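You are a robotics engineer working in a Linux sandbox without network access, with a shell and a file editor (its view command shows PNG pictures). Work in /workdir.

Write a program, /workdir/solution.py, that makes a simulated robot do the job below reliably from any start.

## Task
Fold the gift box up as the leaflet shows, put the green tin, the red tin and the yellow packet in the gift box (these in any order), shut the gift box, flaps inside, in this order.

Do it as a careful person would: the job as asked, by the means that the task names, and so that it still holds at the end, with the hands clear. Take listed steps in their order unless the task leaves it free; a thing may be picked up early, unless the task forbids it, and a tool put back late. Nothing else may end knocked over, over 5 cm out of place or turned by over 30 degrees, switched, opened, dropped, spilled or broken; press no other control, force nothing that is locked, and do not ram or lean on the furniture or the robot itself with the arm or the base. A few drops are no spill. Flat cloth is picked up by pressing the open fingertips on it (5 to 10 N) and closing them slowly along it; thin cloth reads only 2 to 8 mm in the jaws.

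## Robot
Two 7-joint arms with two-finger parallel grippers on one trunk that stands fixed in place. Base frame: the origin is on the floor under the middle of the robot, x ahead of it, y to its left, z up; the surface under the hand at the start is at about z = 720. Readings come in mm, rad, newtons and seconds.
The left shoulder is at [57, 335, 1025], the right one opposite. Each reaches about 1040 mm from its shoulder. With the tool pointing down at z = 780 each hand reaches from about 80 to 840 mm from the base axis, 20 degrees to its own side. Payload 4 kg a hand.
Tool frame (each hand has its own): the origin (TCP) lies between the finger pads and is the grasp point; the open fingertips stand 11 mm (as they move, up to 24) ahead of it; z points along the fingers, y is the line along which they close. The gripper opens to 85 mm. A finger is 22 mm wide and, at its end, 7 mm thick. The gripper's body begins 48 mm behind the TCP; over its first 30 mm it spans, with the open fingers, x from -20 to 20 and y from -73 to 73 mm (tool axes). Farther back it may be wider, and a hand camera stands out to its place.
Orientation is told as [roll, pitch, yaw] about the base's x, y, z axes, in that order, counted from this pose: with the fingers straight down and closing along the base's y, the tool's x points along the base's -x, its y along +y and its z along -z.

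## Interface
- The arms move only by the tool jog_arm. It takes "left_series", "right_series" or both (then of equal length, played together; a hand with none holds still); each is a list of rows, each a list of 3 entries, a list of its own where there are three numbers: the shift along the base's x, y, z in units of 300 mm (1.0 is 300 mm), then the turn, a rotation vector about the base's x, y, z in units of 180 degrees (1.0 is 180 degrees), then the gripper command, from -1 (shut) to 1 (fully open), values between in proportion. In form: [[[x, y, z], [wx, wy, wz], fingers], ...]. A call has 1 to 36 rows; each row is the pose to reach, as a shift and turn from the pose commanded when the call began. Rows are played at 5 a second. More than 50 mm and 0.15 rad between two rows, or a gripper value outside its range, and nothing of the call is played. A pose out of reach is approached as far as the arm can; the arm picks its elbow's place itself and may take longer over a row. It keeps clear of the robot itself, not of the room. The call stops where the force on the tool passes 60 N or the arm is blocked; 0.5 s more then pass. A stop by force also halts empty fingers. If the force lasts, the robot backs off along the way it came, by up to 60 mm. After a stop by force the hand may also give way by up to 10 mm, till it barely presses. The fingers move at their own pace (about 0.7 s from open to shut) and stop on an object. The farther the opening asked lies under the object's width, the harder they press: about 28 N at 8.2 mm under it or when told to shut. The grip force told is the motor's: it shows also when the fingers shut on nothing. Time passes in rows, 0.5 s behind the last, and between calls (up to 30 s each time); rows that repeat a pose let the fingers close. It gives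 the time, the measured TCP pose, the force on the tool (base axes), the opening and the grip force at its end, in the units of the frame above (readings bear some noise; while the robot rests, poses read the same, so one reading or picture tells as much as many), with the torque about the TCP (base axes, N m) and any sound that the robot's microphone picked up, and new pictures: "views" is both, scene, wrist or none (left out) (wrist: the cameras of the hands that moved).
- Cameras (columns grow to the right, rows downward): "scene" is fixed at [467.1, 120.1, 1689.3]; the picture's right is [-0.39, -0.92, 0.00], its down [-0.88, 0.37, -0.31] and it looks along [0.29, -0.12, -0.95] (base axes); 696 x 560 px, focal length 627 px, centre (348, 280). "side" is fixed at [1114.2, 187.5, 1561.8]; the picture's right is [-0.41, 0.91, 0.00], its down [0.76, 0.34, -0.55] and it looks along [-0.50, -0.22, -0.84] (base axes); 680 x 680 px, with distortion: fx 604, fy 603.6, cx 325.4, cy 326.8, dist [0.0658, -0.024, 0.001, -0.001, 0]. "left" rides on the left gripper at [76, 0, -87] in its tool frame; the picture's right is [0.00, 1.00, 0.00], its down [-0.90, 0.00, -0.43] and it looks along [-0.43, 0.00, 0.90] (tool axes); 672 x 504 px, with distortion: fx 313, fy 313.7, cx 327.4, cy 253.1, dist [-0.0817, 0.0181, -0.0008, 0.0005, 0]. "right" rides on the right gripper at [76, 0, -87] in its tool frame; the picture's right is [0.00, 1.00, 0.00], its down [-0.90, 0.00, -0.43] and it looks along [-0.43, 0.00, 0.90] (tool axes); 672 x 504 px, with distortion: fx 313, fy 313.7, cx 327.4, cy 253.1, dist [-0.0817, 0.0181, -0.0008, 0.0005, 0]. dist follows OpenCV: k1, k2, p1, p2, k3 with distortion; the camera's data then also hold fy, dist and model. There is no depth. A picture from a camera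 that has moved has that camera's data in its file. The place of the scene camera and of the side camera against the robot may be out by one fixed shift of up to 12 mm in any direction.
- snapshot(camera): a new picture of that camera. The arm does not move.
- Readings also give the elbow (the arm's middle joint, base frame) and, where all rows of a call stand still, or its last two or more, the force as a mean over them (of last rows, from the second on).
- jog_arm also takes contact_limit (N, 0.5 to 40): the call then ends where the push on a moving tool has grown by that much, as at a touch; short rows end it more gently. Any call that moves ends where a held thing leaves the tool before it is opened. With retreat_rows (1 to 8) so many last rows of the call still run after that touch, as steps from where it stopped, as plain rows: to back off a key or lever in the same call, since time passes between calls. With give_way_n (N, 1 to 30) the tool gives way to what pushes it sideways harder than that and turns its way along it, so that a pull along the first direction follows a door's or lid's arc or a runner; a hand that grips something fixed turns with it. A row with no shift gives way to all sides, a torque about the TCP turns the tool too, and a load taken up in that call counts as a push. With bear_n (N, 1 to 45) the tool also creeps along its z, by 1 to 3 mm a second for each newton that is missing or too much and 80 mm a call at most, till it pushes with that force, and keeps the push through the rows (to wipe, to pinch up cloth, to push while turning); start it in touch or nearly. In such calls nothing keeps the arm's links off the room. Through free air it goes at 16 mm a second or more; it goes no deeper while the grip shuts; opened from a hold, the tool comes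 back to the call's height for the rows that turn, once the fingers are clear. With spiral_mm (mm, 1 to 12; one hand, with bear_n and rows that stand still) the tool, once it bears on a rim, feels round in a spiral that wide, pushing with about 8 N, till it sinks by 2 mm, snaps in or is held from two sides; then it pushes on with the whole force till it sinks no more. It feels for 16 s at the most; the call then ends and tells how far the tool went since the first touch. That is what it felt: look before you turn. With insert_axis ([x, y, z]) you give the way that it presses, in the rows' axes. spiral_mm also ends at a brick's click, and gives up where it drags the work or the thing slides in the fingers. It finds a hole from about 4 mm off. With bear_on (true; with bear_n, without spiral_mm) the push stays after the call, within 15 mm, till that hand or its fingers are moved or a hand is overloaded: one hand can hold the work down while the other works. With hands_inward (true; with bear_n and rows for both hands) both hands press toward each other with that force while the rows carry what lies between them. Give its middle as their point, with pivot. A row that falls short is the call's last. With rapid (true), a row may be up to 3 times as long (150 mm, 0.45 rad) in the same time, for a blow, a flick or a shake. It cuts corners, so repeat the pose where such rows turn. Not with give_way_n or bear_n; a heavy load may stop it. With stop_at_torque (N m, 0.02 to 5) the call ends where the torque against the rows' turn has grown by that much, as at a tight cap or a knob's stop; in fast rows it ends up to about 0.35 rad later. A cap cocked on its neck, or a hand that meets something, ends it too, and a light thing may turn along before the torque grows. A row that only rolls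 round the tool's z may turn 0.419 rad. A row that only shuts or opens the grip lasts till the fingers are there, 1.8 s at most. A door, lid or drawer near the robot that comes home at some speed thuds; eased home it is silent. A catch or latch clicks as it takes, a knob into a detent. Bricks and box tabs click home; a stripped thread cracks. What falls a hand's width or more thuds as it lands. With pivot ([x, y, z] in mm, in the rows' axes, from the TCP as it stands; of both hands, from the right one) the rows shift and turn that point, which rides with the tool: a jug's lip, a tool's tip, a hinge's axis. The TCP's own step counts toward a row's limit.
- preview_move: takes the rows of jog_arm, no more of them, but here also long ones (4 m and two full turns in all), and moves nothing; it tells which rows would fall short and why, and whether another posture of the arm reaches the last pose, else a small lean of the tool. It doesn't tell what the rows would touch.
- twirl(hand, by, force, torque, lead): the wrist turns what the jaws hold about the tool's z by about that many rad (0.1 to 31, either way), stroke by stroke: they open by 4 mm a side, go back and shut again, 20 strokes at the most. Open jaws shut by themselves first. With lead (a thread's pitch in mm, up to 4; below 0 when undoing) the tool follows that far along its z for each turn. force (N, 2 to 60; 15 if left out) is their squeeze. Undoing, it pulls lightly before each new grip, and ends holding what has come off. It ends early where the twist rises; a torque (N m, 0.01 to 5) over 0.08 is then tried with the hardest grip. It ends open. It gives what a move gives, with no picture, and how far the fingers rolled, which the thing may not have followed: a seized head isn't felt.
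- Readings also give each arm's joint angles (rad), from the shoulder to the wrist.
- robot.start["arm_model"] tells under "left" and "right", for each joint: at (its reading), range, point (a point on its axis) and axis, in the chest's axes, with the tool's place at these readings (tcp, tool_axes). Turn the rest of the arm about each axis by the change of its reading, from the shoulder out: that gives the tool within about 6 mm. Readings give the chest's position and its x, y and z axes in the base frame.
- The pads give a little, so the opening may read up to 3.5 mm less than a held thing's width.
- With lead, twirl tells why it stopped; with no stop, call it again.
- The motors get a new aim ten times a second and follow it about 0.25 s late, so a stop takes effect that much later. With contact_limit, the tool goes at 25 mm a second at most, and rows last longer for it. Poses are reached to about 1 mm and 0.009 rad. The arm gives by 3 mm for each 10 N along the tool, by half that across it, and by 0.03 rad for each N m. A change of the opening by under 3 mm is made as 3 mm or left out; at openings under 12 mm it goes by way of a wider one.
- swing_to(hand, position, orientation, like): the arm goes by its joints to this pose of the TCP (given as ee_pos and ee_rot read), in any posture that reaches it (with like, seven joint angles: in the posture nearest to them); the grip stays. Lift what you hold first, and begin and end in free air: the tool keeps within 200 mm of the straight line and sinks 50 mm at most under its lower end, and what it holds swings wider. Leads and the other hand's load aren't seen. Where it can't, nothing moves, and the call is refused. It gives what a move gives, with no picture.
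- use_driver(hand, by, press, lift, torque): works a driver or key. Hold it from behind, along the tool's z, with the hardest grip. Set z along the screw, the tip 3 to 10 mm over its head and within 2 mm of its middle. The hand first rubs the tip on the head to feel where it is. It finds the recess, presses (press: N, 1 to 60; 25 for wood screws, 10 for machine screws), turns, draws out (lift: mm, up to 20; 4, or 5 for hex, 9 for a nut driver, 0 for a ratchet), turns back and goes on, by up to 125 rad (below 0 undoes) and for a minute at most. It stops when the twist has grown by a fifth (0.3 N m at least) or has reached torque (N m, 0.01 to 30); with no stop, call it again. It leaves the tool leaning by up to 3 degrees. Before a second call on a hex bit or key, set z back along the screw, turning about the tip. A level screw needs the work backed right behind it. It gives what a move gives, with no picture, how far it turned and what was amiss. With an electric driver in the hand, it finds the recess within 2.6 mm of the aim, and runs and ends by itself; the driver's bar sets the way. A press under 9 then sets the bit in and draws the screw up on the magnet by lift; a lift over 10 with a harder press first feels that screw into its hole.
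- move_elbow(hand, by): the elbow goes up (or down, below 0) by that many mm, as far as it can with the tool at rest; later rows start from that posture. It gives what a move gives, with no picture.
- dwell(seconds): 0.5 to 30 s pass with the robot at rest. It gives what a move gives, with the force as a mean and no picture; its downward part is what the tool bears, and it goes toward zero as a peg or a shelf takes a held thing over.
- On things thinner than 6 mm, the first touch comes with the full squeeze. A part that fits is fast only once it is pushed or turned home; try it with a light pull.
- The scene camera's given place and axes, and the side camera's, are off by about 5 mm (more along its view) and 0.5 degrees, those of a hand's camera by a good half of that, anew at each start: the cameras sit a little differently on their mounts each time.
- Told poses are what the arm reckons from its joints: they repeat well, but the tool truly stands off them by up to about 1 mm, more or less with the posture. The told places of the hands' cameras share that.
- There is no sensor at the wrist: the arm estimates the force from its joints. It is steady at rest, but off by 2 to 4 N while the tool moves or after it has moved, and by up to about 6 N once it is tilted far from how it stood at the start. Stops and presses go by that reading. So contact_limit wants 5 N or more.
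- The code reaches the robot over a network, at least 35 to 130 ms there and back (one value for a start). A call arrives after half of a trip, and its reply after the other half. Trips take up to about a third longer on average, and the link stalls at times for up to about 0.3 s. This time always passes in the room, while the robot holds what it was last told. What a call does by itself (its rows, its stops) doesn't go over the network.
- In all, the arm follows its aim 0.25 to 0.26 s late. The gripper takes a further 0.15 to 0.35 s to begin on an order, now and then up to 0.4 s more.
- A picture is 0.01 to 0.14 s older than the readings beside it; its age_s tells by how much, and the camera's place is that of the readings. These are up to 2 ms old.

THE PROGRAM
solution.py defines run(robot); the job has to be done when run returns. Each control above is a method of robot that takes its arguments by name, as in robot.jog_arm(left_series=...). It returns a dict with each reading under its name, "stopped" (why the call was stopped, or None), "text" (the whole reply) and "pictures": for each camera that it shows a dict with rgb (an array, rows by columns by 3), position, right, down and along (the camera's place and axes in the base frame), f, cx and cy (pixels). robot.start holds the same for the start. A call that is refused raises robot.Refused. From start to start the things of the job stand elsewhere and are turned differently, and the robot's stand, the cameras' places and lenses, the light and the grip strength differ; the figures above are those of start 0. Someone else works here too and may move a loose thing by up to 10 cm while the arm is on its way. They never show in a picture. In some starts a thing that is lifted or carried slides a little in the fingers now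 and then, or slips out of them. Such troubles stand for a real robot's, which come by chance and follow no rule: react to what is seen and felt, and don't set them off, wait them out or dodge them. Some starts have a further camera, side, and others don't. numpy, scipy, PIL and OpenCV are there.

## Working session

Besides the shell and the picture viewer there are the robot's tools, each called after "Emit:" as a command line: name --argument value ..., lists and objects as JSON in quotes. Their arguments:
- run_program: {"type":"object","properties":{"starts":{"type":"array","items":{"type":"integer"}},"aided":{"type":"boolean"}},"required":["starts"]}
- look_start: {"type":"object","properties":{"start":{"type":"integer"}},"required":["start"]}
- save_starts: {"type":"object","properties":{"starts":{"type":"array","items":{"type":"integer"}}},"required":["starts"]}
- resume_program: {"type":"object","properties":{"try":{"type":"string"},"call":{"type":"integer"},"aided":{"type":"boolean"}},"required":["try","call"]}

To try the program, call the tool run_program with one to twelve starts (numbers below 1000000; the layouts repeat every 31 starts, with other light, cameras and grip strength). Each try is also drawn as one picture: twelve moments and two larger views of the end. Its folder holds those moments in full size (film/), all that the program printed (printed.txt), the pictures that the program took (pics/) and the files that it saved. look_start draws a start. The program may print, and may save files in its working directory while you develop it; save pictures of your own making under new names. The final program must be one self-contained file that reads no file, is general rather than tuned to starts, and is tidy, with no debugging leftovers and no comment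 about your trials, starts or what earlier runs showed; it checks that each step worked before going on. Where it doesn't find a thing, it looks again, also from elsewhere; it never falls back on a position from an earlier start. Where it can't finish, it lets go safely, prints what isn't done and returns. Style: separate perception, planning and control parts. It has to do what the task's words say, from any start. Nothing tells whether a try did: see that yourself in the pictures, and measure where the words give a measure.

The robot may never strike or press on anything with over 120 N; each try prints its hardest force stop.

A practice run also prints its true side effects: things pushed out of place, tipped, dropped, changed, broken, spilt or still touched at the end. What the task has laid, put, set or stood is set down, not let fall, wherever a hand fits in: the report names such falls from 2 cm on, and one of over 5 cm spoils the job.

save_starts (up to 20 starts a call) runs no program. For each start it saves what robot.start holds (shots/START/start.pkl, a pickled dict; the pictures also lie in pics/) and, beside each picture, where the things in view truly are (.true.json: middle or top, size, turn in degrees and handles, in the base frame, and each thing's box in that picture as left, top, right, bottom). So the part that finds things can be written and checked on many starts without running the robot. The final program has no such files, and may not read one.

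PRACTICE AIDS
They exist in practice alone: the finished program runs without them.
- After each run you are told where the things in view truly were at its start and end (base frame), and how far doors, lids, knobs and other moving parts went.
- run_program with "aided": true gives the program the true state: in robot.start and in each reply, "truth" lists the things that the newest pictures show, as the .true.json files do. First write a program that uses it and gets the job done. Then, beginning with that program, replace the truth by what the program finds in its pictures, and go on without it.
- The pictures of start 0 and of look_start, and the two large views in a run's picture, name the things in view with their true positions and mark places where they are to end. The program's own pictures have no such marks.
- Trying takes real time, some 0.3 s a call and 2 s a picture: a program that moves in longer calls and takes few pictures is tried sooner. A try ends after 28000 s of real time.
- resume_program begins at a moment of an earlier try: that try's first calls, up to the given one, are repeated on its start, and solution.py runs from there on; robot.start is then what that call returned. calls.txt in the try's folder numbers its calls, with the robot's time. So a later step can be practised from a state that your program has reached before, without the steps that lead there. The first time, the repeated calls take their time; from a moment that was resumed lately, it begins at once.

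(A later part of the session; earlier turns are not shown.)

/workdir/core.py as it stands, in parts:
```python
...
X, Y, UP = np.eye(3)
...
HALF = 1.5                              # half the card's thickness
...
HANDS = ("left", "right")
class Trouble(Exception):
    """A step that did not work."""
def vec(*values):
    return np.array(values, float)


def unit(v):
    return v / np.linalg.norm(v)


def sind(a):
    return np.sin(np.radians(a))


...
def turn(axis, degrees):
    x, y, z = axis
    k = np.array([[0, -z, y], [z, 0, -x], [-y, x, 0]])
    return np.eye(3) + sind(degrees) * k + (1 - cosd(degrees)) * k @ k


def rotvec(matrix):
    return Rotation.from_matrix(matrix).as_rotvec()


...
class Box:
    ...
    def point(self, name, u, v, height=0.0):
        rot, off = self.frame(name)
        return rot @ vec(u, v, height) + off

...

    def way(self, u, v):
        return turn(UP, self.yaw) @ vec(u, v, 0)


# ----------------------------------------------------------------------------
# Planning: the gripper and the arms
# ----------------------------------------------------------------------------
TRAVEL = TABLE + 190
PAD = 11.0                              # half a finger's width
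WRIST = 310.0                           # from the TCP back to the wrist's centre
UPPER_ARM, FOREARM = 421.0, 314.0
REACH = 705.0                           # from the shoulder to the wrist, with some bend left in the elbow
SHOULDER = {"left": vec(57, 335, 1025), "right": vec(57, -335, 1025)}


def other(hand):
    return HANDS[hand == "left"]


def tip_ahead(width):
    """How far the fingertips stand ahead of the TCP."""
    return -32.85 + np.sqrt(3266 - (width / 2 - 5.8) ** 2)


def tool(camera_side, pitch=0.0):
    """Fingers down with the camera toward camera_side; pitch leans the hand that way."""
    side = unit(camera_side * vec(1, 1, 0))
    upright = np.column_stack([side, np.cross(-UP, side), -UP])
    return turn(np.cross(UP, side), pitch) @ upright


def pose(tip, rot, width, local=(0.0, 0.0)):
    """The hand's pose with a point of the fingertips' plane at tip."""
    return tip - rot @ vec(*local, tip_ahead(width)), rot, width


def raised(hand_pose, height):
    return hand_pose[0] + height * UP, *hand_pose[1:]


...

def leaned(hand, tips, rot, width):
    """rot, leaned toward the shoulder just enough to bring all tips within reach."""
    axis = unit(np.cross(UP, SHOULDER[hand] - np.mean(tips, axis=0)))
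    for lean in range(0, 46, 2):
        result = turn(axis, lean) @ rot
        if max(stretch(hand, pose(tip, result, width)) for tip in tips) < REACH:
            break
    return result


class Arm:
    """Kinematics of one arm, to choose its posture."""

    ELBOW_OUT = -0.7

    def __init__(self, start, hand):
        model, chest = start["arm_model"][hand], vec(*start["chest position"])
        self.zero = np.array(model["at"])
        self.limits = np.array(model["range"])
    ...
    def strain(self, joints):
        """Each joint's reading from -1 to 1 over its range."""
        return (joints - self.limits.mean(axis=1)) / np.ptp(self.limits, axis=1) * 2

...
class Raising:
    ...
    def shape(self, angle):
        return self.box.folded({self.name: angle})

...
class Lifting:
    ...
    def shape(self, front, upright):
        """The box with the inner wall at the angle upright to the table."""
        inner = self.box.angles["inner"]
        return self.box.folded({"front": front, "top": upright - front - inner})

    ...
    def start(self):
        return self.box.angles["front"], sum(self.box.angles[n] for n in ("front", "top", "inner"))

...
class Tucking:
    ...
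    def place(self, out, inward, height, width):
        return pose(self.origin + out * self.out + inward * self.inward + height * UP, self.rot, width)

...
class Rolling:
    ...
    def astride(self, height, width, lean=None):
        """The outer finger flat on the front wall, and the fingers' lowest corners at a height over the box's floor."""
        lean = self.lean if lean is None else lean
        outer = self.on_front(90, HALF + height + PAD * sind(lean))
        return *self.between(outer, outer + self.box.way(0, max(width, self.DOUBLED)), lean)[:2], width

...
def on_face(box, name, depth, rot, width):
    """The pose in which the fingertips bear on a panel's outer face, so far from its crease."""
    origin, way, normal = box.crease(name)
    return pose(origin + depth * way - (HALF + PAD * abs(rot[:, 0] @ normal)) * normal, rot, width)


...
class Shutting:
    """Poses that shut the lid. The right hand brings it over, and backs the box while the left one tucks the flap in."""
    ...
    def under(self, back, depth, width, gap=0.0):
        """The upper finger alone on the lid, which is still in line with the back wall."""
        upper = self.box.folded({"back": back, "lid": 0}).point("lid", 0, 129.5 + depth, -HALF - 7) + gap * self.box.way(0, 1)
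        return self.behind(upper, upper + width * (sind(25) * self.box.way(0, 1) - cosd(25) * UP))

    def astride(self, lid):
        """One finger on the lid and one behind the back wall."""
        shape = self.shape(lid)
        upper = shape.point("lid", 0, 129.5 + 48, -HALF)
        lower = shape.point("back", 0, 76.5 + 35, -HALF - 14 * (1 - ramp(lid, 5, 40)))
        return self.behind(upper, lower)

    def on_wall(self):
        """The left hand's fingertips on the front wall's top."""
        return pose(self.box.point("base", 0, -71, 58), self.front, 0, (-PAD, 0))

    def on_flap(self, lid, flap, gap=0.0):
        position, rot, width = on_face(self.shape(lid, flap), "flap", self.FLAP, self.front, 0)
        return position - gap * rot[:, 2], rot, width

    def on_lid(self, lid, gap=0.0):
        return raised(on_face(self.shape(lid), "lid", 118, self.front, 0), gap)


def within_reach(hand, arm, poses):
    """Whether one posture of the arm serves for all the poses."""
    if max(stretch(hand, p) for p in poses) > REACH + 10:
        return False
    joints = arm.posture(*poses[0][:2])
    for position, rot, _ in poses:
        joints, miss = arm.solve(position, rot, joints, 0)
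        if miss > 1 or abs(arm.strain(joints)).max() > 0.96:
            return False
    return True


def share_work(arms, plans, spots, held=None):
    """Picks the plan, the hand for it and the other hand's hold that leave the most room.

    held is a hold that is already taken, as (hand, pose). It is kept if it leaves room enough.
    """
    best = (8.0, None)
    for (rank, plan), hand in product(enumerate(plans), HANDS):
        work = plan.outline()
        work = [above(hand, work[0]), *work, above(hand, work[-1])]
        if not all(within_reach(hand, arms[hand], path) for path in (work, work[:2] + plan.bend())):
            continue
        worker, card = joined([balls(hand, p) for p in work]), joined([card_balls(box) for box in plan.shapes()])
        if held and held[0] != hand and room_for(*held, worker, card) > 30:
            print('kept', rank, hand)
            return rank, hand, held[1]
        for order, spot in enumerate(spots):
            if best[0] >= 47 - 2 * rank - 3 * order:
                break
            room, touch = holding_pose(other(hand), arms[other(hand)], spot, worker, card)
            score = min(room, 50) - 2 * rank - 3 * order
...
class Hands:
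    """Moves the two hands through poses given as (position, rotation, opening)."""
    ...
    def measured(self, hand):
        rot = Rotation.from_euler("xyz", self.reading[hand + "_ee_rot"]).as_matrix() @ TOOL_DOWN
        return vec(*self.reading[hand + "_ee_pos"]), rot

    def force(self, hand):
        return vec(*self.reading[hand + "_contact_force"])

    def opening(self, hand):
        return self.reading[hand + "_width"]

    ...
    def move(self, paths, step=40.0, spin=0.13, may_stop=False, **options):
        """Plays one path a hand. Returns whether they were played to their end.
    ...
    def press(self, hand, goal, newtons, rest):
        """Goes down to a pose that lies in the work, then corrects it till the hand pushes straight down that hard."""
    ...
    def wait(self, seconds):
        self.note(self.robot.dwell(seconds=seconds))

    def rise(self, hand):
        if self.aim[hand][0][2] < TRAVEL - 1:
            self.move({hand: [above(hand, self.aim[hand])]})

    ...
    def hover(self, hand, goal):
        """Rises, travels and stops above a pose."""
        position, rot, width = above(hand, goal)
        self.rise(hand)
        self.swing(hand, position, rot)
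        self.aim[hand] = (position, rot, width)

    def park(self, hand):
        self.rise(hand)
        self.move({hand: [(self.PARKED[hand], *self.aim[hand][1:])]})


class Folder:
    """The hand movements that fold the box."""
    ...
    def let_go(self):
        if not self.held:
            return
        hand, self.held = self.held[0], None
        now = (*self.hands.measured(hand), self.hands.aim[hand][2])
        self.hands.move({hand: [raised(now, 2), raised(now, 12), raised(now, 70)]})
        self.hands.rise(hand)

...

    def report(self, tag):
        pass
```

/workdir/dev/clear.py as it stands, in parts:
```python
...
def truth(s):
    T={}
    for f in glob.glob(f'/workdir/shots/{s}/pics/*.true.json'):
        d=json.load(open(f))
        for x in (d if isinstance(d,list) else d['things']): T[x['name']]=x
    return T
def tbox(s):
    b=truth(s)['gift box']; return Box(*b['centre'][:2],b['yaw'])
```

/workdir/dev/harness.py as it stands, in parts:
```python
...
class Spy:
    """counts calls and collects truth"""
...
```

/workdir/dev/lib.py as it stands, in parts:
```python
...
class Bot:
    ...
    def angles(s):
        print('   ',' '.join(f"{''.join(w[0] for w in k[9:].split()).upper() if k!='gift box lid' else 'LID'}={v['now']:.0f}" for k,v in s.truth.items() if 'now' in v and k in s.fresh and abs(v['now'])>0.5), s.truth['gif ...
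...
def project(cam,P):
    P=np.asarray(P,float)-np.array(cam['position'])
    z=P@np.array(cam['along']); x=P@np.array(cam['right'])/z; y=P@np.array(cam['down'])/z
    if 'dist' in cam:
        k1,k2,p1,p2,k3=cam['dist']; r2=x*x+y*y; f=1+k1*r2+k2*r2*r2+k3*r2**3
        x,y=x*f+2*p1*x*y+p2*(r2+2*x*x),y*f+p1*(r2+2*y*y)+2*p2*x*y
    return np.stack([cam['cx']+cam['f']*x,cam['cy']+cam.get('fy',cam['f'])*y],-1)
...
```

View /workdir/pics/sc_all.png

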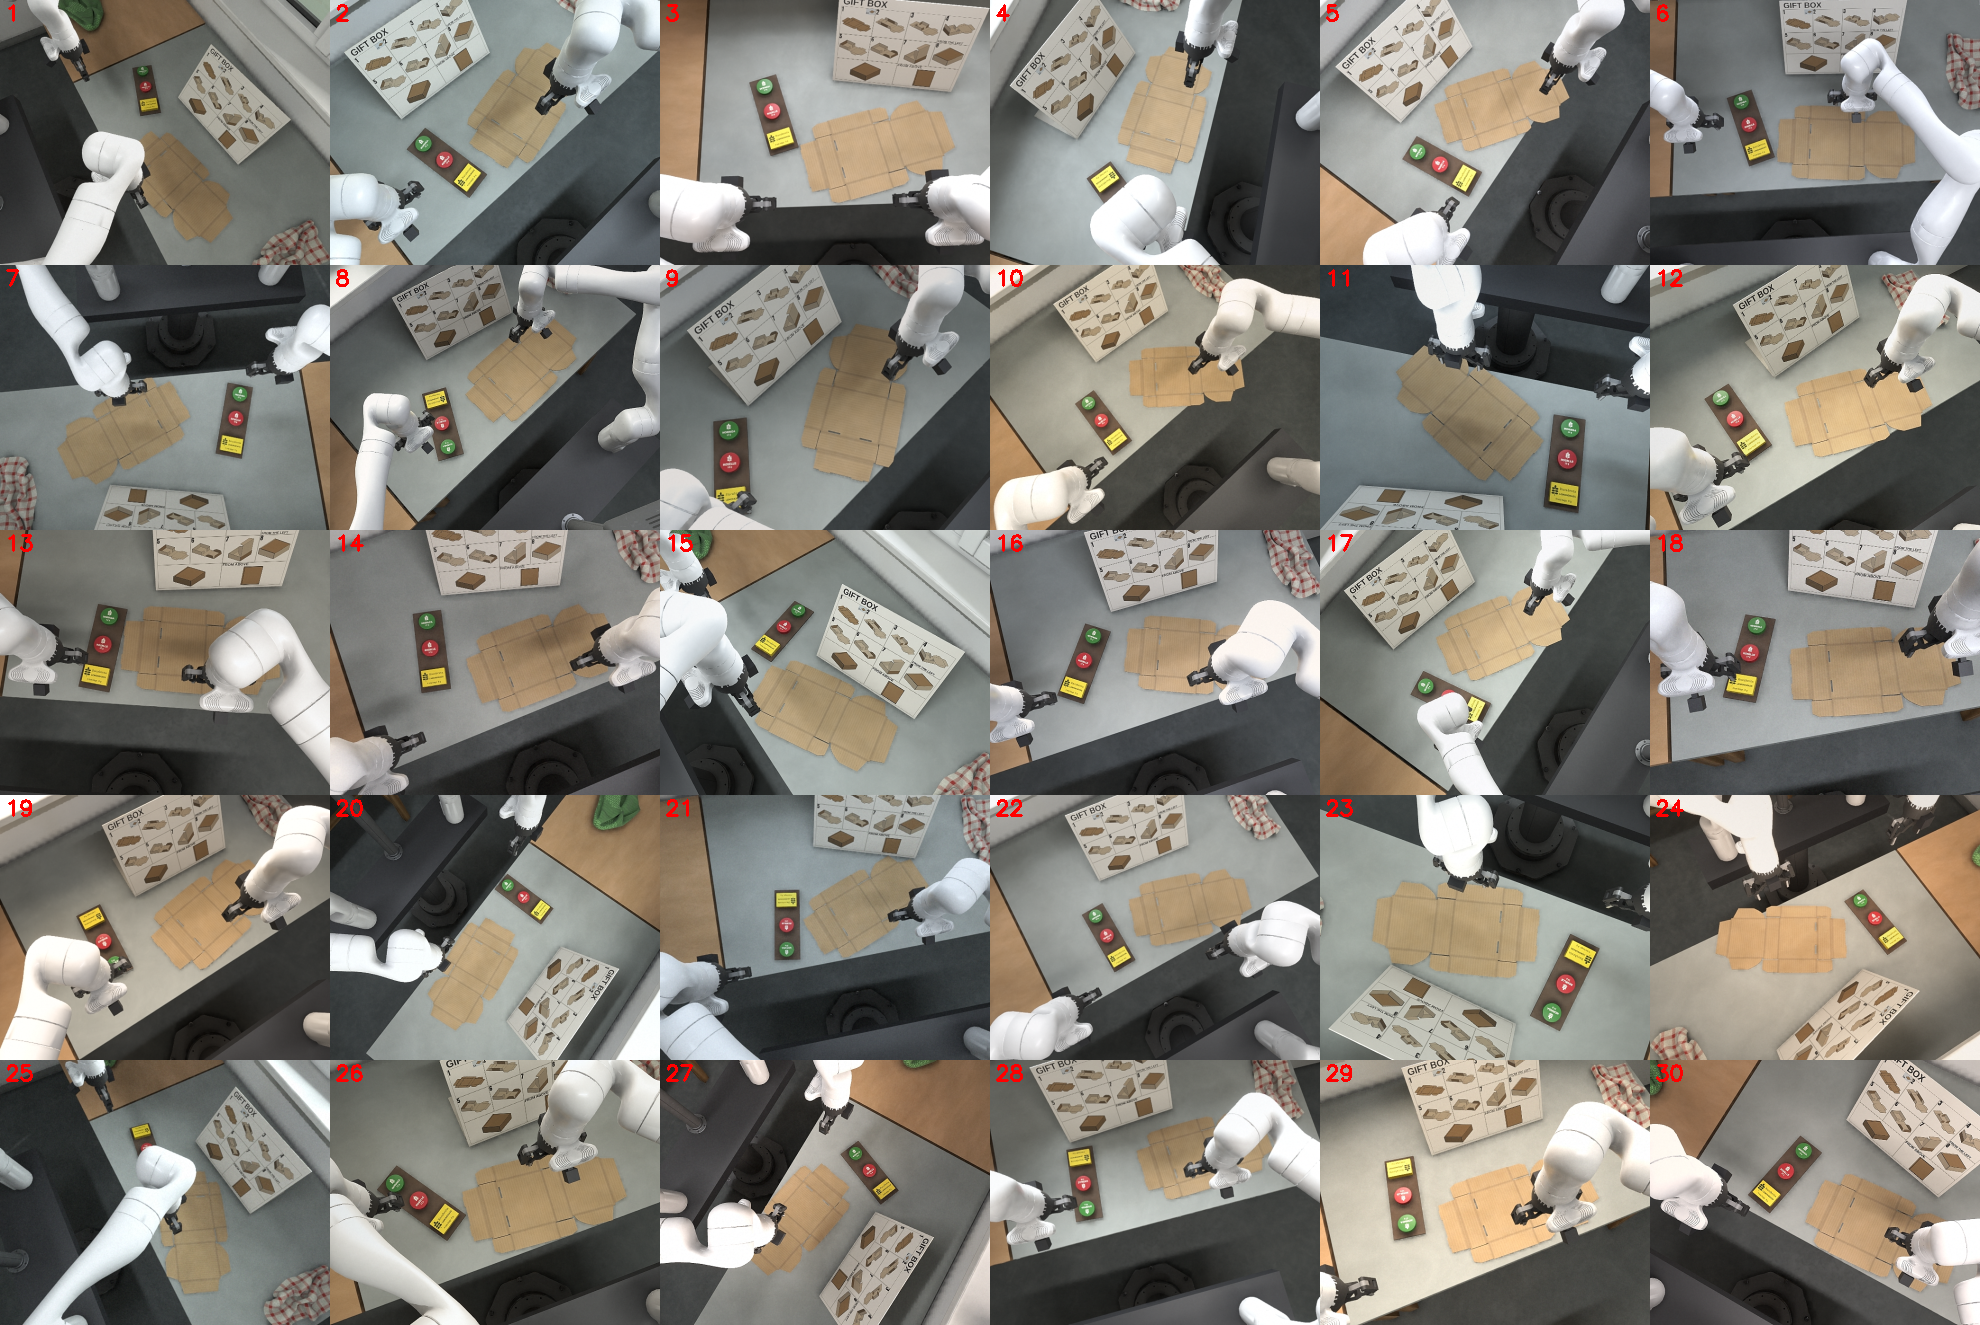

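```bash
cd /workdir; python3 - <<'E'
s=open('core.py').read()
# drop unused helper
a=s.index('def leaned('); b=s.index('class Arm:'); s=s[:a]+s[b:]
s=s.replace('''    def way(self, u, v):
        return turn(UP, self.yaw) @ vec(u, v, 0)
''','''    def way(self, u, v):
        return turn(UP, self.yaw) @ vec(u, v, 0)

    def floor(self, u, v):
        return self.point("base", u, v, HALF)

    def local(self, position):
        return (position - self.floor(0, 0)) @ turn(UP, self.yaw)


class Item:
    """A tin or the packet: the middle of its underside, and the way of its long side."""

    HEIGHT = 18.0
    SIZES = {"green tin": (56.0, 56.0), "red tin": (56.0, 56.0), "yellow packet": (78.0, 54.0)}

    def __init__(self, name, position, yaw):
        self.name, self.position, self.yaw = name, position, yaw
        self.length, self.width = self.SIZES[name]
        self.round = self.length == self.width
        self.long = turn(UP, yaw) @ X

    def reach(self, way):
        """How far it extends from its middle along a level direction."""
        if self.round:
            return self.width / 2
        return (self.length * abs(self.long @ way) + self.width * np.linalg.norm(np.cross(self.long, way))) / 2
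''')
s=s.replace('''def within_reach(hand, arm, poses):''','''class Carrying:
    """Poses that take an item by its sides and set it down on the box's floor."""

    LIFT = 72.0

    def __init__(self, item, box, spot, side, lean):
        self.item, self.box = item, box
        bite = (3 + PAD * sind(lean)) * UP
        self.tips = item.position + bite, box.floor(*spot) + bite
        self.rots = tool(side, -lean), tool(box.way(-1, 0), -lean)

    def at(self, part, height, slack):
        """The pose at this part of the way, with the fingers so much wider than the item."""
        rot = Rotation.from_rotvec(part * rotvec(self.rots[1] @ self.rots[0].T)).as_matrix() @ self.rots[0]
        tip = self.tips[0] + part * (self.tips[1] - self.tips[0]) + height * UP
        return pose(tip, rot, self.item.width + max(slack, 0))[0], rot, self.item.width + slack

    def entry(self):
        return self.at(0, 0, 22)

    def grasp(self):
        return [self.at(0, 0, slack) for slack in (10, 0, -10, -10, -10, -10)]

    def carry(self):
        return [self.at(0, 15, -10)] + [self.at(part, self.LIFT, -10) for part in np.linspace(0, 1, 7)]

    def lower(self):
        return [self.at(1, height, -10) for height in (40, 15, 5, -0.5, -0.5)]

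    def release(self):
        return [self.at(1, 0, 9)] * 4 + [self.at(1, 25, 9), self.at(1, self.LIFT, 9)]

    def outline(self):
        return [self.entry(), *self.carry(), self.at(1, 0, 9)]


class Nudging:
    """Poses that push an item along with two fingers."""

    def __init__(self, item, goal, side, lean):
        self.item, self.goal = item, vec(*goal[:2], item.position[2])
        self.way = unit(self.goal - item.position)
        self.rot = tool(side * self.way, side * lean)
        self.width = 20.0 if item.round else 36.0
        self.behind = item.reach(self.way) - 2 * item.round + PAD + 14 * np.tan(np.radians(max(lean, 0)))
        self.bite = 3 + PAD * abs(sind(lean))

    def at(self, position, gap=0.0, height=0.0):
        return pose(position - (self.behind + gap) * self.way + (self.bite + height) * UP, self.rot, self.width)

    def entry(self):
        return self.at(self.item.position, 7)

    def push(self):
        return [self.at(self.goal)] * 2

    def release(self):
        return [self.at(self.goal, 5), self.at(self.goal, 5, 70)]

    def outline(self):
        return [self.entry(), self.at(self.goal)]


def within_reach(hand, arm, poses):''')
s=s.replace('''    def report(self, tag):
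        pass
''','''    def shut(self):
        hands = self.hands
        self.let_go()
        hands.park("right")
        hands.hover("left", Shutting(self.look(), 0).on_wall())
        plan = Shutting(self.look(), 0)
        touch = plan.on_wall()
        hands.move({"left": [raised(touch, 70), raised(touch, 8)]})
        hands.press("left", raised(touch, -12), 20, hands.force("left"))
        hands.hover("right", plan.entry())
        hands.move({"right": plan.bring_over()}, spin=0.08)
        self.report('over')
        hands.move({"left": plan.to_flap(hands.measured("left"))})
        self.report('at flap')
        for stage in plan.tuck():
            hands.move(stage)
            self.report('tuck')
        hands.move({"left": plan.off_flap()})
        self.report('L off')
        hands.move(plan.press_home(), step=20)
        hands.wait(10)
        self.report('home')
        hands.move({"right": plan.right_off()})
        hands.move({"left": plan.left_off()}, step=10)
        for hand in HANDS:
            hands.rise(hand)

    def report(self, tag):
        pass


class Packer:
    """The left hand's movements that fill the box."""

    HAND = "left"
    SLOTS = {"green tin": (-43, 39), "red tin": (-43, -23), "yellow packet": (30, 2)}
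    LANDING = (5, 2)

    def __init__(self, hands, eyes):
        self.hands, self.eyes = hands, eyes

    def first_within_reach(self, plans):
        arm = self.hands.arms[self.HAND]
        return next((plan for plan in plans if within_reach(self.HAND, arm, plan.outline())), None)

    def carrying(self, item, box):
        spot = self.LANDING if item.round else self.SLOTS[item.name]
        sides = [item.position - SHOULDER[self.HAND]] if item.round else [item.long, -item.long]
        return self.first_within_reach(Carrying(item, box, spot, side, lean) for lean in range(0, 31, 5) for side in sides)

    def nudging(self, item, box):
        goal = box.floor(*self.SLOTS[item.name])
        return self.first_within_reach(Nudging(item, goal, 1, -lean) for lean in range(0, 26, 5))

    def drawing(self, item, box):
        """Draws an item that is out of reach toward the shoulder, along its short side."""
        way = np.cross(UP, item.long)
        offset = (SHOULDER[self.HAND] - item.position) * vec(1, 1, 0)
        way = way * np.sign(way @ offset)
        goal = item.position + way * (np.linalg.norm(offset) - 670) / max(way @ unit(offset), 0.7)
        return self.first_within_reach(Nudging(item, goal, -1, lean) for lean in range(10, 51, 5))

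    def choose(self, item, box):
        """The next move for an item, or None once it lies in its place."""
        u, v, _ = box.local(item.position)
        if abs(u) < 86 and abs(v) < 76:
            return self.nudging(item, box) if np.hypot(*(vec(u, v) - self.SLOTS[item.name])) > 8 else None
        plan = self.carrying(item, box) or self.drawing(item, box)
        if not plan:
            raise Trouble(f"the {item.name} is out of reach")
        return plan

    def carry(self, plan):
        hands, hand = self.hands, self.HAND
        hands.move({hand: plan.grasp()})
        self.report('grasped')
        if abs(hands.opening(hand) - plan.item.width) > 6:
            hands.move({hand: [plan.entry()] * 3})
        elif hands.move({hand: plan.carry()}, step=25, may_stop=True) and hands.move({hand: plan.lower()}, step=12, may_stop=True):
            self.report('set down')
            hands.move({hand: plan.release()})

    def nudge(self, plan):
        self.hands.move({self.HAND: plan.push()}, step=8)
        self.report('pushed')
        self.hands.move({self.HAND: plan.release()})

    def pack(self, name):
        hands, hand = self.hands, self.HAND
        hands.park(other(hand))
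        for _ in range(8):
            plan = self.choose(*self.eyes.item(name))
            if not plan:
                return
            hands.hover(hand, plan.entry())
            again = self.choose(*self.eyes.item(name))
            if type(again) is not type(plan) or np.linalg.norm(again.entry()[0] - plan.entry()[0]) > 25:
                continue
            hands.move({hand: [raised(again.entry(), 65)] * 2})
            if hands.move({hand: [again.entry()]}, step=12, may_stop=True):
                (self.carry if isinstance(again, Carrying) else self.nudge)(again)
            hands.rise(hand)
        raise Trouble(f"the {name} is not in its place")

    def report(self, tag):
        pass
''')
s=s.replace('''        return raised(on_face(self.shape(lid), "lid", 118, self.front, 0), gap)
''','''        return raised(on_face(self.shape(lid), "lid", 118, self.front, 0), gap)

    def entry(self):
        return self.under(self.box.angles["back"] - 3, 125, 12, 70)

    def bring_over(self):
        return ([self.entry()] + [self.under(back, np.interp(back, (40, 90), (125, 70)), np.interp(back, (50, 90), (12, 50)))
                                  for back in np.linspace(self.box.angles["back"], 90, 12)]
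                + [self.astride(lid) for lid in (*range(10, 51, 5), 50)])

    def to_flap(self, now):
        position, rot = now
        flap = self.box.angles["flap"]
        return ([(position + 2 * UP, rot, 0)] + [(position - back * rot[:, 2], rot, 0) for back in (20, 85)]
                + [self.on_flap(48, flap, 35), self.on_flap(48, flap, 5)])

    def tuck(self):
        return [{"left": [self.on_flap(lid, flap)] * 3, "right": [self.astride(lid)] * 3}
                for lid, flap in ((50, 72), (53, 90), (57, 108), (62, 122), (67, 124), (72, 120), (78, 112))]

    def off_flap(self):
        return [self.on_flap(78, 100), self.on_flap(78, 85), self.on_flap(78, 85, 60)]

    def press_home(self):
        return {"left": [self.on_lid(78, 25)] + [self.on_lid(lid) for lid in (78, 85, 91, 91)],
                "right": [self.astride(lid) for lid in (78, 78, 78, 78, 82, 87, 87)]}

    def right_off(self):
        position, rot, width = self.astride(87)
        return [(position - back * rot[:, 2], rot, width + 15) for back in (15, 80)]

    def left_off(self):
        return [self.on_lid(88), self.on_lid(84), self.on_lid(80, 80)]
''')
open('core.py','w').write(s)
E
cat >> dev/harness.py <<'E'

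class TrueEyes:
    """truth instead of perception; records every look"""
    def __init__(s,spy,hands,save=True): s.spy=spy; s.hands=hands; s.k=0; s.save=save; s.tag=''
    def shoot(s):
        import pickle
        s.spy.fresh=set(); pics={}
        for c in ('scene','side','left','right'):
            if c in s.spy.start.get('pictures',{}) or c!='side' or s.spy.side:
                try: p=s.spy.snapshot(camera=c)['pictures'][c]
                except s.spy.Refused: s.spy.side=False; continue
                pics[c]={k:v for k,v in p.items() if k!='rgb'}; pics[c]['call']=s.spy.n
        if s.save:
            rd={k:v for k,v in s.hands.reading.items() if k not in('pictures','truth')}
            pickle.dump(dict(pics=pics,reading=rd,truth=dict(s.spy.truth),fresh=s.spy.fresh,tag=s.tag),open(f'look{s.spy.n:04d}.pkl','wb'))
        s.k+=1
    def box(s):
        s.shoot(); return s.spy.box(False)
    def item(s,name):
        b=s.box(); t=s.spy.truth[name]
        return Item(name,vec(*t['centre'][:2],t['foot_top_z'][0]),t['yaw']),b
    def items_line(s):
        b=s.spy.box(False)
        return ' '.join('%s(%.0f,%.0f,%.0f y%.0f t%s)'%(n[0],*b.local(vec(*t['centre'][:2],t['foot_top_z'][0])),t['yaw']-b.yaw,t['tilt']) for n in Item.SIZES for t in [s.spy.truth.get(n)] if t)
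E
cat > solution.py <<'E'
import sys; sys.path.insert(0,'/workdir/dev')
from harness import *
def run(robot):
    spy=Spy(robot,363); hands=Hands(spy); eyes=TrueEyes(spy,hands); f=Folder(hands,eyes.box); p=Packer(hands,eyes)
    def show(tag): spy.show(str(tag),hands,cams=('scene','side')); print('    ',eyes.items_line())
    p.report=show; f.report=lambda t: spy.show(str(t),hands)
    try:
        for n in Item.SIZES:
            eyes.tag=n; p.pack(n); show('packed '+n)
        eyes.tag='shut'; f.shut(); show('shut')
        hands.wait(30); show('rest')
    except Trouble as e: print('TROUBLE',e,[hands.arms[h].strain(vec(*hands.reading[h+'_joint angles'])).round(2) for h in HANDS])
E
python3 -c "import solution"
```

```text
(no output)
```

Emit:
resume_program --try "045_start26" --call 363 --aided true

```text
start 26: the program ran to its end; ended at 930 s after 171 calls; force stops 0; side effects: none; picture: runs/047_start26/film.png
truly, at the start (base frame, mm): gift box middle [486.0, -71.0, 721.0], turned 175.0 degrees; green tin middle [678.0, 298.0, 735.0], turned -55.0 degrees; gift box inside top [486.0, -72.0, 723.0], turned 175.0 degrees; red tin middle [600.0, 244.0, 735.0], turned -55.0 degrees; yellow packet middle [518.0, 187.0, 735.0], turned -55.0 degrees; narrow parts board middle [596.0, 241.0, 723.0], turned -55.0 degrees; gift box left side middle [599.0, -81.0, 721.0], turned to -0.0 degrees (shut 90.0, open 0.0); gift box back wall middle [477.0, -174.0, 721.0], turned to -0.0 degrees (shut 90.0, open 0.0); gift box left back ear middle [590.0, -183.0, 721.0], turned to 0.0 degrees (shut 90.0, open 0.0); gift box front wall middle [496.0, 32.0, 721.0], turned to -0.0 degrees (shut 90.0, open 0.0); gift box inner wall middle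 [501.0, 91.0, 721.0], turned to -0.0 degrees (shut 90.0, open 0.0); gift box left front ear middle [608.0, 21.0, 721.0], turned to -0.0 degrees (shut 90.0, open 0.0); gift box right side middle [374.0, -60.0, 721.0], turned to -0.0 degrees (shut 90.0, open 0.0); gift box lid middle [468.0, -271.0, 721.0], turned to 0.0 degrees (shut 90.0, open 0.0); gift box right back ear middle [365.0, -162.0, 721.0], turned to 0.0 degrees (shut 90.0, open 0.0); gift box left lid wing middle [569.0, -284.0, 721.0], turned to 0.0 degrees (shut 90.0, open 0.0)
truly, at the end (base frame, mm): gift box middle [474.0, -108.0, 721.0], turned -178.0 degrees; green tin middle [520.0, -146.0, 732.0], turned -51.0 degrees; gift box inside top [474.0, -109.0, 723.0], turned -178.0 degrees; red tin middle [517.0, -84.0, 732.0], turned -46.0 degrees; yellow packet middle [444.0, -112.0, 732.0], turned 2.0 degrees; gift box wall top middle [472.0, -34.0, 775.0], turned to 88.0 degrees (shut 90.0, open 0.0); gift box lid middle [474.0, -115.0, 773.0], turned to 93.2 degrees (shut 90.0, open 0.0); gift box lid flap middle [472.0, -42.0, 750.0], turned to 86.6 degrees (shut 90.0, open 0.0); gift box back wall middle [477.0, -185.0, 748.0], turned to 87.7 degrees (shut 90.0, open 0.0); gift box inner wall middle [472.0, -38.0, 749.0], turned to 91.2 degrees (shut 90.0, open 0.0); gift box front wall middle [472.0, -31.0, 748.0], turned to 89.5 degrees (shut 90.0, open 0.0); gift box left back ear middle [534.0, -179.0, 748.0], turned to 89.5 degrees (shut 90.0, open 0.0); gift box right back ear middle [419.0, -183.0, 748.0], turned to 89.5 degrees (shut 90.0, open 0.0); gift box left front ear middle [529.0, -33.0, 748.0], turned to 89.6 degrees (shut 90.0, open 0.0); gift box right front ear middle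 [415.0, -36.0, 748.0], turned to 89.6 degrees (shut 90.0, open 0.0); gift box left lid wing middle [554.0, -109.0, 753.0], turned to 95.2 degrees (shut 90.0, open 0.0)
truly, parts that move: gift box left side turns from 90 (shut) to 0 (open) degrees: -0 at the start, -0 to 89.8 on the way, 89.7 at the end; gift box back wall turns from 90 (shut) to 0 (open) degrees: -0 at the start, -0 to 90.5 on the way, 87.7 at the end; gift box left back ear turns from 90 (shut) to 0 (open) degrees: 0 at the start, 0 to 90.1 on the way, 89.5 at the end; gift box front wall turns from 90 (shut) to 0 (open) degrees: -0 at the start, -0 to 90.5 on the way, 89.5 at the end; gift box inner wall turns from 90 (shut) to 0 (open) degrees: -0 at the start, -0 to 91.2 on the way, 91.2 at the end; gift box left front ear turns from 90 (shut) to 0 (open) degrees: -0 at the start, -0 to 90.1 on the way, 89.6 at the end; gift box right side turns from 90 (shut) to 0 (open) degrees: -0 at the start, -0 to 89.8 on the way, 89.7 at the end; gift box lid turns from 90 (shut) to 0 (open) degrees: 0 at the start, 0 to 93.2 on the way, 93.2 at the end
123 t0)
[469] set down: 475,-110,-178 t0 front=90 top=88 inner=91 back=36 flap=57? NW=97 FW=96? | l F=-0,2,2 e=0,-0,1 w=53/23 | r F=1,-0,0 e=0,0,1 w=39/0
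     g(-44,40,0 y127 t0) r(-43,-23,0 y132 t0) y(30,3,0 y180 t0)
[477] packed yellow packet: 475,-110,-178 t0 front=90 top=88 inner=91 back=36 flap=57? NW=97 FW=96? | l F=0,1,-2 e=-0,0,1 w=63/0 | r F=1,-1,1 e=0,0,1 w=39/0
     g(-44,40,0 y127 t0) r(-43,-23,0 y132 t0) y(30,3,0 y180 t0)
[494] over: 475,-110,-178 t0 front=90 top=88 inner=91 back=90 lid=47 flap=57 NW=97 FW=96 | l F=-1,2,18 e=2,-2,10 w=0/14 | r F=2,-2,4 e=1,-1,0 w=63/0
[497] at flap: 475,-108,-178 t0 front=90? top=88 inner=91 back=90 lid=46 flap=57 NW=97 FW=96 | l F=-0,1,0 e=0,0,0 w=0/19 | r F=2,-0,4 e=1,-0,0 w=64/2
[500] tuck: 475,-108,-178 t0 front=90? top=88 inner=91 back=89 lid=50 flap=72 NW=97 FW=96 | l F=1,2,1 e=-0,0,0 w=0/14 | r F=2,-1,3 e=1,-0,-1 w=63/0
[503] tuck: 475,-110,-178 t0 front=90 top=88 inner=91 back=87 lid=57 flap=76 NW=97 FW=96 | l F=-0,3,1 e=-0,0,0 w=0/14 | r F=3,-2,3 e=1,-0,0 w=64/1
[506] tuck: 475,-110,-178 t0 front=90 top=88 inner=91 back=86 lid=62 flap=91 NW=97 FW=96 | l F=2,4,2 e=-0,1,1 w=0/14 | r F=3,-4,3 e=0,-1,-0 w=62/2
[509] tuck: 475,-110,-178 t0 front=90 top=88 inner=91 back=85 lid=69 flap=105 NW=97 FW=96 | l F=0,4,2 e=0,2,1 w=0/14 | r F=3,-4,0 e=0,-1,-0 w=62/2
[512] tuck: 475,-111,-178 t0 front=90 top=88 inner=91 back=86 lid=74 flap=110 NW=97 FW=95 | l F=0,5,2 e=0,2,0 w=0/14 | r F=-0,-4,0 e=0,-2,-0 w=60/2
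[515] tuck: 475,-111,-178 t0 front=90 top=88 inner=91 back=86 lid=78 flap=108 NW=97 FW=95 | l F=-0,6,2 e=-0,2,-0 w=0/14 | r F=-0,-4,1 e=-0,-1,-1 w=60/2
[518] tuck: 474,-111,-178 t0 front=90 top=88 inner=91 back=87 lid=83 flap=101 NW=96 FW=95 | l F=0,3,5 e=0,1,1 w=0/14 | r F=1,-4,-0 e=-1,-1,-0 w=57/2
[521] L off: 474,-108,-178 t0 front=90 top=88 inner=91? back=87 lid=83 flap=93 NW=96 FW=95 | l F=1,1,-0 e=-1,-0,-0 w=0/19 | r F=1,-1,1 e=-0,0,0 w=56/0
[525] home: 474,-108,-178 t0 front=90 top=88 inner=91 back=88 lid=93 flap=87 NW=96 FW=95 | l F=-0,2,-0 e=-0,-0,0 w=0/19 | r F=1,0,1 e=-0,0,0 w=54/0
[531] shut: 474,-108,-178 t0 front=90 top=88 inner=91 back=88 lid=93 flap=87 NW=96 FW=95 | l F=1,0,-1 e=-0,0,0 w=0/19 | r F=1,-0,-1 e=-1,0,0 w=70/0
     g(-45,40,0 y127 t0) r(-44,-22,0 y132 t0) y(30,3,0 y180 t0)
[534] rest: 474,-108,-178 t0 front=90 top=88 inner=91 back=88 lid=93 flap=87 NW=96 FW=95 | l F=1,0,-1 e=-0,0,0 w=0/19 | r F=1,-0,-0 e=-1,0,-0 w=70/0
     g(-45,40,0 y127 t0) r(-44,-22,0 y132 t0) y(30,3,0 y180 t0)
```

View /workdir/runs/047_start26/film.png

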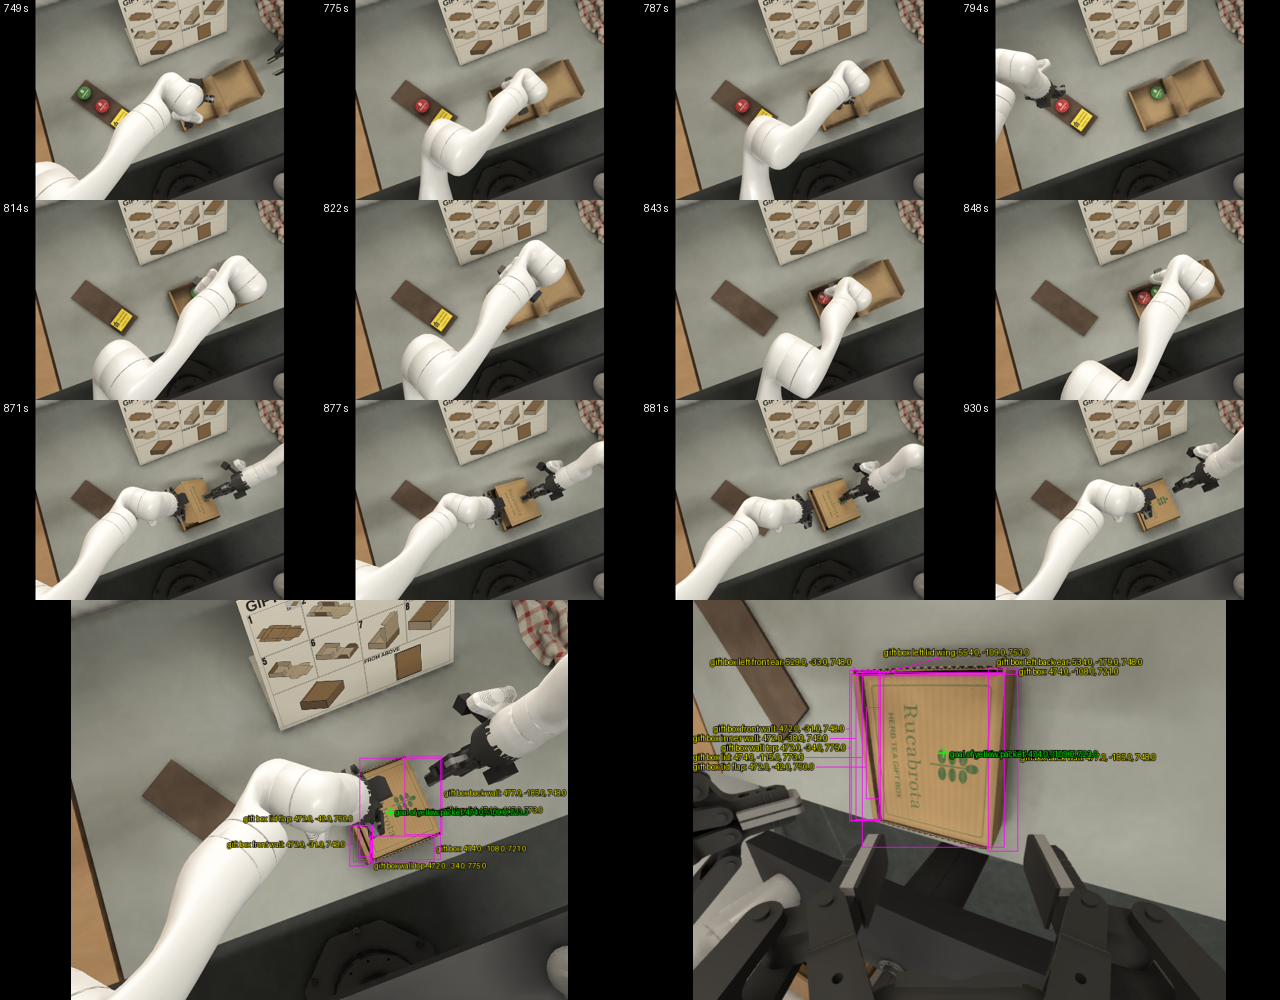

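```bash
cd /workdir; head -30 runs/047_start26/printed.txt | cut -c1-170; ls runs/047_start26 | head -30; ls runs/047_start26/pics | head -8; grep -n "tilt\|def " /dev/null; cat runs/040_start26/solution.py | head -40; cat runs/019_start22/solution.py | head -40
```

```text
[378] grasped: 475,-110,-178 t0 front=90 top=88 inner=91 back=36? flap=57 NW=97 FW=96 | l F=0,1,-0 e=-0,0,-0 w=56/21 | r F=1,0,0 e=0,0,1 w=39/0
     g(-217,-401,3 y123 t0) r(-137,-349,3 y123 t0) y(-53,-295,3 y123 t0)
[383] set down: 475,-110,-178 t0 front=90 top=88 inner=91 back=36 flap=57? NW=97 FW=96? | l F=-0,1,-0 e=0,-0,0 w=56/21 | r F=1,-0,0 e=0,0,1 w=39/0
     g(5,3,0 y128 t0) r(-137,-349,3 y123 t0) y(-53,-295,3 y123 t0)
[399] pushed: 475,-110,-178 t0 front=90 top=88 inner=91 back=36 flap=57? NW=97? FW=96 | l F=0,0,-0 e=0,0,-0 w=20/0 | r F=1,0,0 e=0,0,1 w=39/0
     g(-44,40,0 y128 t0) r(-137,-349,3 y123 t0) y(-53,-295,3 y123 t0)
[407] packed green tin: 475,-110,-178 t0 front=90 top=88 inner=91 back=36 flap=57? NW=97? FW=96 | l F=1,0,-1 e=-1,-0,0 w=20/0 | r F=2,0,0 e=0,0,1 w=39/0
     g(-44,40,0 y128 t0) r(-137,-349,3 y123 t0) y(-53,-295,3 y123 t0)
[422] grasped: 475,-110,-178 t0 front=90 top=88 inner=91 back=36? flap=57 NW=97 FW=96 | l F=-0,0,2 e=0,0,0 w=56/21 | r F=2,0,1 e=0,0,1 w=39/0
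     g(-44,40,0 y128 t0) r(-137,-349,3 y123 t0) y(-53,-295,3 y123 t0)
[426] set down: 475,-110,-178 t0 front=90 top=88 inner=91 back=36 flap=57? NW=97? FW=96? | l F=1,3,3 e=0,-0,1 w=56/21 | r F=2,-0,1 e=0,0,1 w=39/0
     g(-44,40,0 y128 t0) r(5,3,0 y134 t0) y(-53,-295,3 y123 t0)
[442] pushed: 475,-110,-178 t0 front=90 top=88 inner=91 back=36 flap=57? NW=97? FW=96? | l F=-1,2,-1 e=0,0,-0 w=20/0 | r F=2,-0,1 e=0,0,1 w=39/0
     g(-44,40,0 y127 t0) r(-43,-23,0 y132 t0) y(-53,-295,3 y123 t0)
[450] packed red tin: 475,-110,-178 t0 front=90 top=88 inner=91 back=36 flap=57? NW=97? FW=96 | l F=0,0,0 e=-0,-0,1 w=20/0 | r F=1,-0,1 e=0,0,1 w=39/0
     g(-44,40,0 y127 t0) r(-43,-23,0 y132 t0) y(-53,-295,3 y123 t0)
[465] grasped: 475,-110,-178 t0 front=90 top=88 inner=91 back=36? flap=57 NW=97 FW=96? | l F=-1,1,2 e=0,0,0 w=53/23 | r F=1,-0,0 e=0,0,1 w=39/0
     g(-44,40,0 y127 t0) r(-43,-23,0 y132 t0) y(-53,-295,3 y123 t0)
[469] set down: 475,-110,-178 t0 front=90 top=88 inner=91 back=36 flap=57? NW=97 FW=96? | l F=-0,2,2 e=0,-0,1 w=53/23 | r F=1,-0,0 e=0,0,1 w=39/0
     g(-44,40,0 y127 t0) r(-43,-23,0 y132 t0) y(30,3,0 y180 t0)
[477] packed yellow packet: 475,-110,-178 t0 front=90 top=88 inner=91 back=36 flap=57? NW=97 FW=96? | l F=0,1,-2 e=-0,0,1 w=63/0 | r F=1,-1,1 e=0,0,1 w=39/0
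     g(-44,40,0 y127 t0) r(-43,-23,0 y132 t0) y(30,3,0 y180 t0)
[494] over: 475,-110,-178 t0 front=90 top=88 inner=91 back=90 lid=47 flap=57 NW=97 FW=96 | l F=-1,2,18 e=2,-2,10 w=0/14 | r F=2,-2,4 e=1,-1,0 w=63/0
[497] at flap: 475,-108,-178 t0 front=90? top=88 inner=91 back=90 lid=46 flap=57 NW=97 FW=96 | l F=-0,1,0 e=0,0,0 w=0/19 | r F=2,-0,4 e=1,-0,0 w=64/2
[500] tuck: 475,-108,-178 t0 front=90? top=88 inner=91 back=89 lid=50 flap=72 NW=97 FW=96 | l F=1,2,1 e=-0,0,0 w=0/14 | r F=2,-1,3 e=1,-0,-1 w=63/0
[503] tuck: 475,-110,-178 t0 front=90 top=88 inner=91 back=87 lid=57 flap=76 NW=97 FW=96 | l F=-0,3,1 e=-0,0,0 w=0/14 | r F=3,-2,3 e=1,-0,0 w=64/1
[506] tuck: 475,-110,-178 t0 front=90 top=88 inner=91 back=86 lid=62 flap=91 NW=97 FW=96 | l F=2,4,2 e=-0,1,1 w=0/14 | r F=3,-4,3 e=0,-1,-0 w=62/2
[509] tuck: 475,-110,-178 t0 front=90 top=88 inner=91 back=85 lid=69 flap=105 NW=97 FW=96 | l F=0,4,2 e=0,2,1 w=0/14 | r F=3,-4,0 e=0,-1,-0 w=62/2
[512] tuck: 475,-111,-178 t0 front=90 top=88 inner=91 back=86 lid=74 flap=110 NW=97 FW=95 | l F=0,5,2 e=0,2,0 w=0/14 | r F=-0,-4,0 e=0,-2,-0 w=60/2
[515] tuck: 475,-111,-178 t0 front=90 top=88 inner=91 back=86 lid=78 flap=108 NW=97 FW=95 | l F=-0,6,2 e=-0,2,-0 w=0/14 | r F=-0,-4,1 e=-0,-1,-1 w=60/2
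calls.txt
film
film.png
look0368.pkl
look0373.pkl
look0389.pkl
look0394.pkl
look0405.pkl
look0412.pkl
look0417.pkl
look0432.pkl
look0437.pkl
look0448.pkl
look0455.pkl
look0460.pkl
look0475.pkl
look0482.pkl
look0487.pkl
pics
printed.txt
solution.py
410_side.json
410_side.png
412_scene.json
412_scene.png
413_side.json
413_side.png
414_left.json
414_left.png
import sys; sys.path.insert(0,'/workdir/dev')
from harness import *
def run(robot):
    spy=Spy(robot,197); hands=Hands(spy); f=Folder(hands,lambda: spy.box())
    f.report=lambda tag: spy.show(str(tag),hands)
    try:
        ok=f.roll_front(); print('locked',ok); f.let_go(); b=spy.show('free')
        if not ok: return
        f.slide('left','front',Box(b.x,-110,180),-X); spy.show('slid')
        f.fold_wing('near wing'); spy.show('NW')
        f.fold_wing('far wing'); spy.show('FW')
        f.fold_flap(); f.let_go(); spy.show('flap')
    except Trouble as e: print('TROUBLE',e,[hands.arms[h].strain(vec(*hands.reading[h+'_joint angles'])).round(2) for h in HANDS])
import sys; sys.path.insert(0,'/workdir/dev')
from harness import *
def run(robot):
    spy=Spy(robot); hands=Hands(spy); f=Folder(hands,lambda: spy.box())
    f.report=lambda tag: spy.show(tag,hands)
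    try:
        f.fold_side('near side'); spy.show('near')
        f.slide('right','near side',Box(587,-253,180),Y); spy.show('slid')
        f.fold_side('far side'); spy.show('far')
        for n in('near back ear','far back ear','far front ear','near front ear'):
            f.fold_ear(n); spy.show(n)
    except Trouble as e: print('TROUBLE',e)
```

```bash
cd /workdir
cat > dev/t7.py <<'E'
import sys; sys.path.insert(0,'/workdir/dev')
from clear import *
from lib import project
def table_edge(pics):
    xs=np.arange(260,600,2.); ys=np.arange(-500,200,6.)
    P=np.stack([*np.meshgrid(xs,ys),np.full((len(ys),len(xs)),720.)],-1); steps=[]
    for c in pics:
        uv=project(c,P).astype(np.float32)
        g=cv2.remap(np.log(c['rgb'].astype(np.float32).mean(2)+10),uv[...,0],uv[...,1],cv2.INTER_LINEAR,borderValue=np.nan)
        steps.append(g[:,6:]-g[:,:-6])
    st=np.vstack(steps); sc=np.nansum(np.clip(st,-.6,.6),0)
    sc=np.convolve(sc,np.ones(3)/3,'same')
    return xs[3:-3][sc.argmax()]
if __name__=='__main__':
    E={}
    for s in range(31):
        p=start(s)['pictures']
        E[s]=table_edge([p['scene']])
        print(s,E[s],table_edge([p['side']]),table_edge([p['left'],p['right']]),tbox(s).x, end=' | ' if s%3<2 else '\n')
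    json.dump(E,open('/workdir/dev/edges.json','w'))
E
python3 dev/t7.py
```

```text
0 494.0 488.0 484.0 633.0 | 1 432.0 440.0 440.0 611.0 | 2 438.0 438.0 440.0 614.0
3 432.0 438.0 434.0 607.0 | 4 370.0 384.0 386.0 565.0 | 5 502.0 490.0 488.0 664.0
6 334.0 326.0 334.0 502.0 | 7 432.0 432.0 436.0 609.0 | 8 334.0 344.0 420.0 501.0
9 386.0 392.0 386.0 556.0 | 10 490.0 480.0 488.0 636.0 | 11 434.0 430.0 438.0 610.0
12 446.0 434.0 436.0 593.0 | 13 442.0 430.0 440.0 626.0 | 14 430.0 434.0 438.0 603.0
15 390.0 384.0 384.0 590.0 | 16 438.0 430.0 436.0 638.0 | 17 450.0 426.0 438.0 641.0
18 392.0 392.0 386.0 564.0 | 19 380.0 378.0 390.0 572.0 | 20 426.0 434.0 436.0 595.0
21 434.0 474.0 436.0 614.0 | 22 494.0 480.0 488.0 664.0 | 23 436.0 434.0 438.0 624.0
24 384.0 388.0 386.0 555.0 | 25 438.0 426.0 440.0 652.0 | 26 346.0 344.0 588.0 486.0
27 396.0 392.0 386.0 545.0 | 28 442.0 432.0 438.0 648.0 | 29 500.0 488.0 490.0 653.0
30 430.0 428.0 436.0 586.0 | 
```

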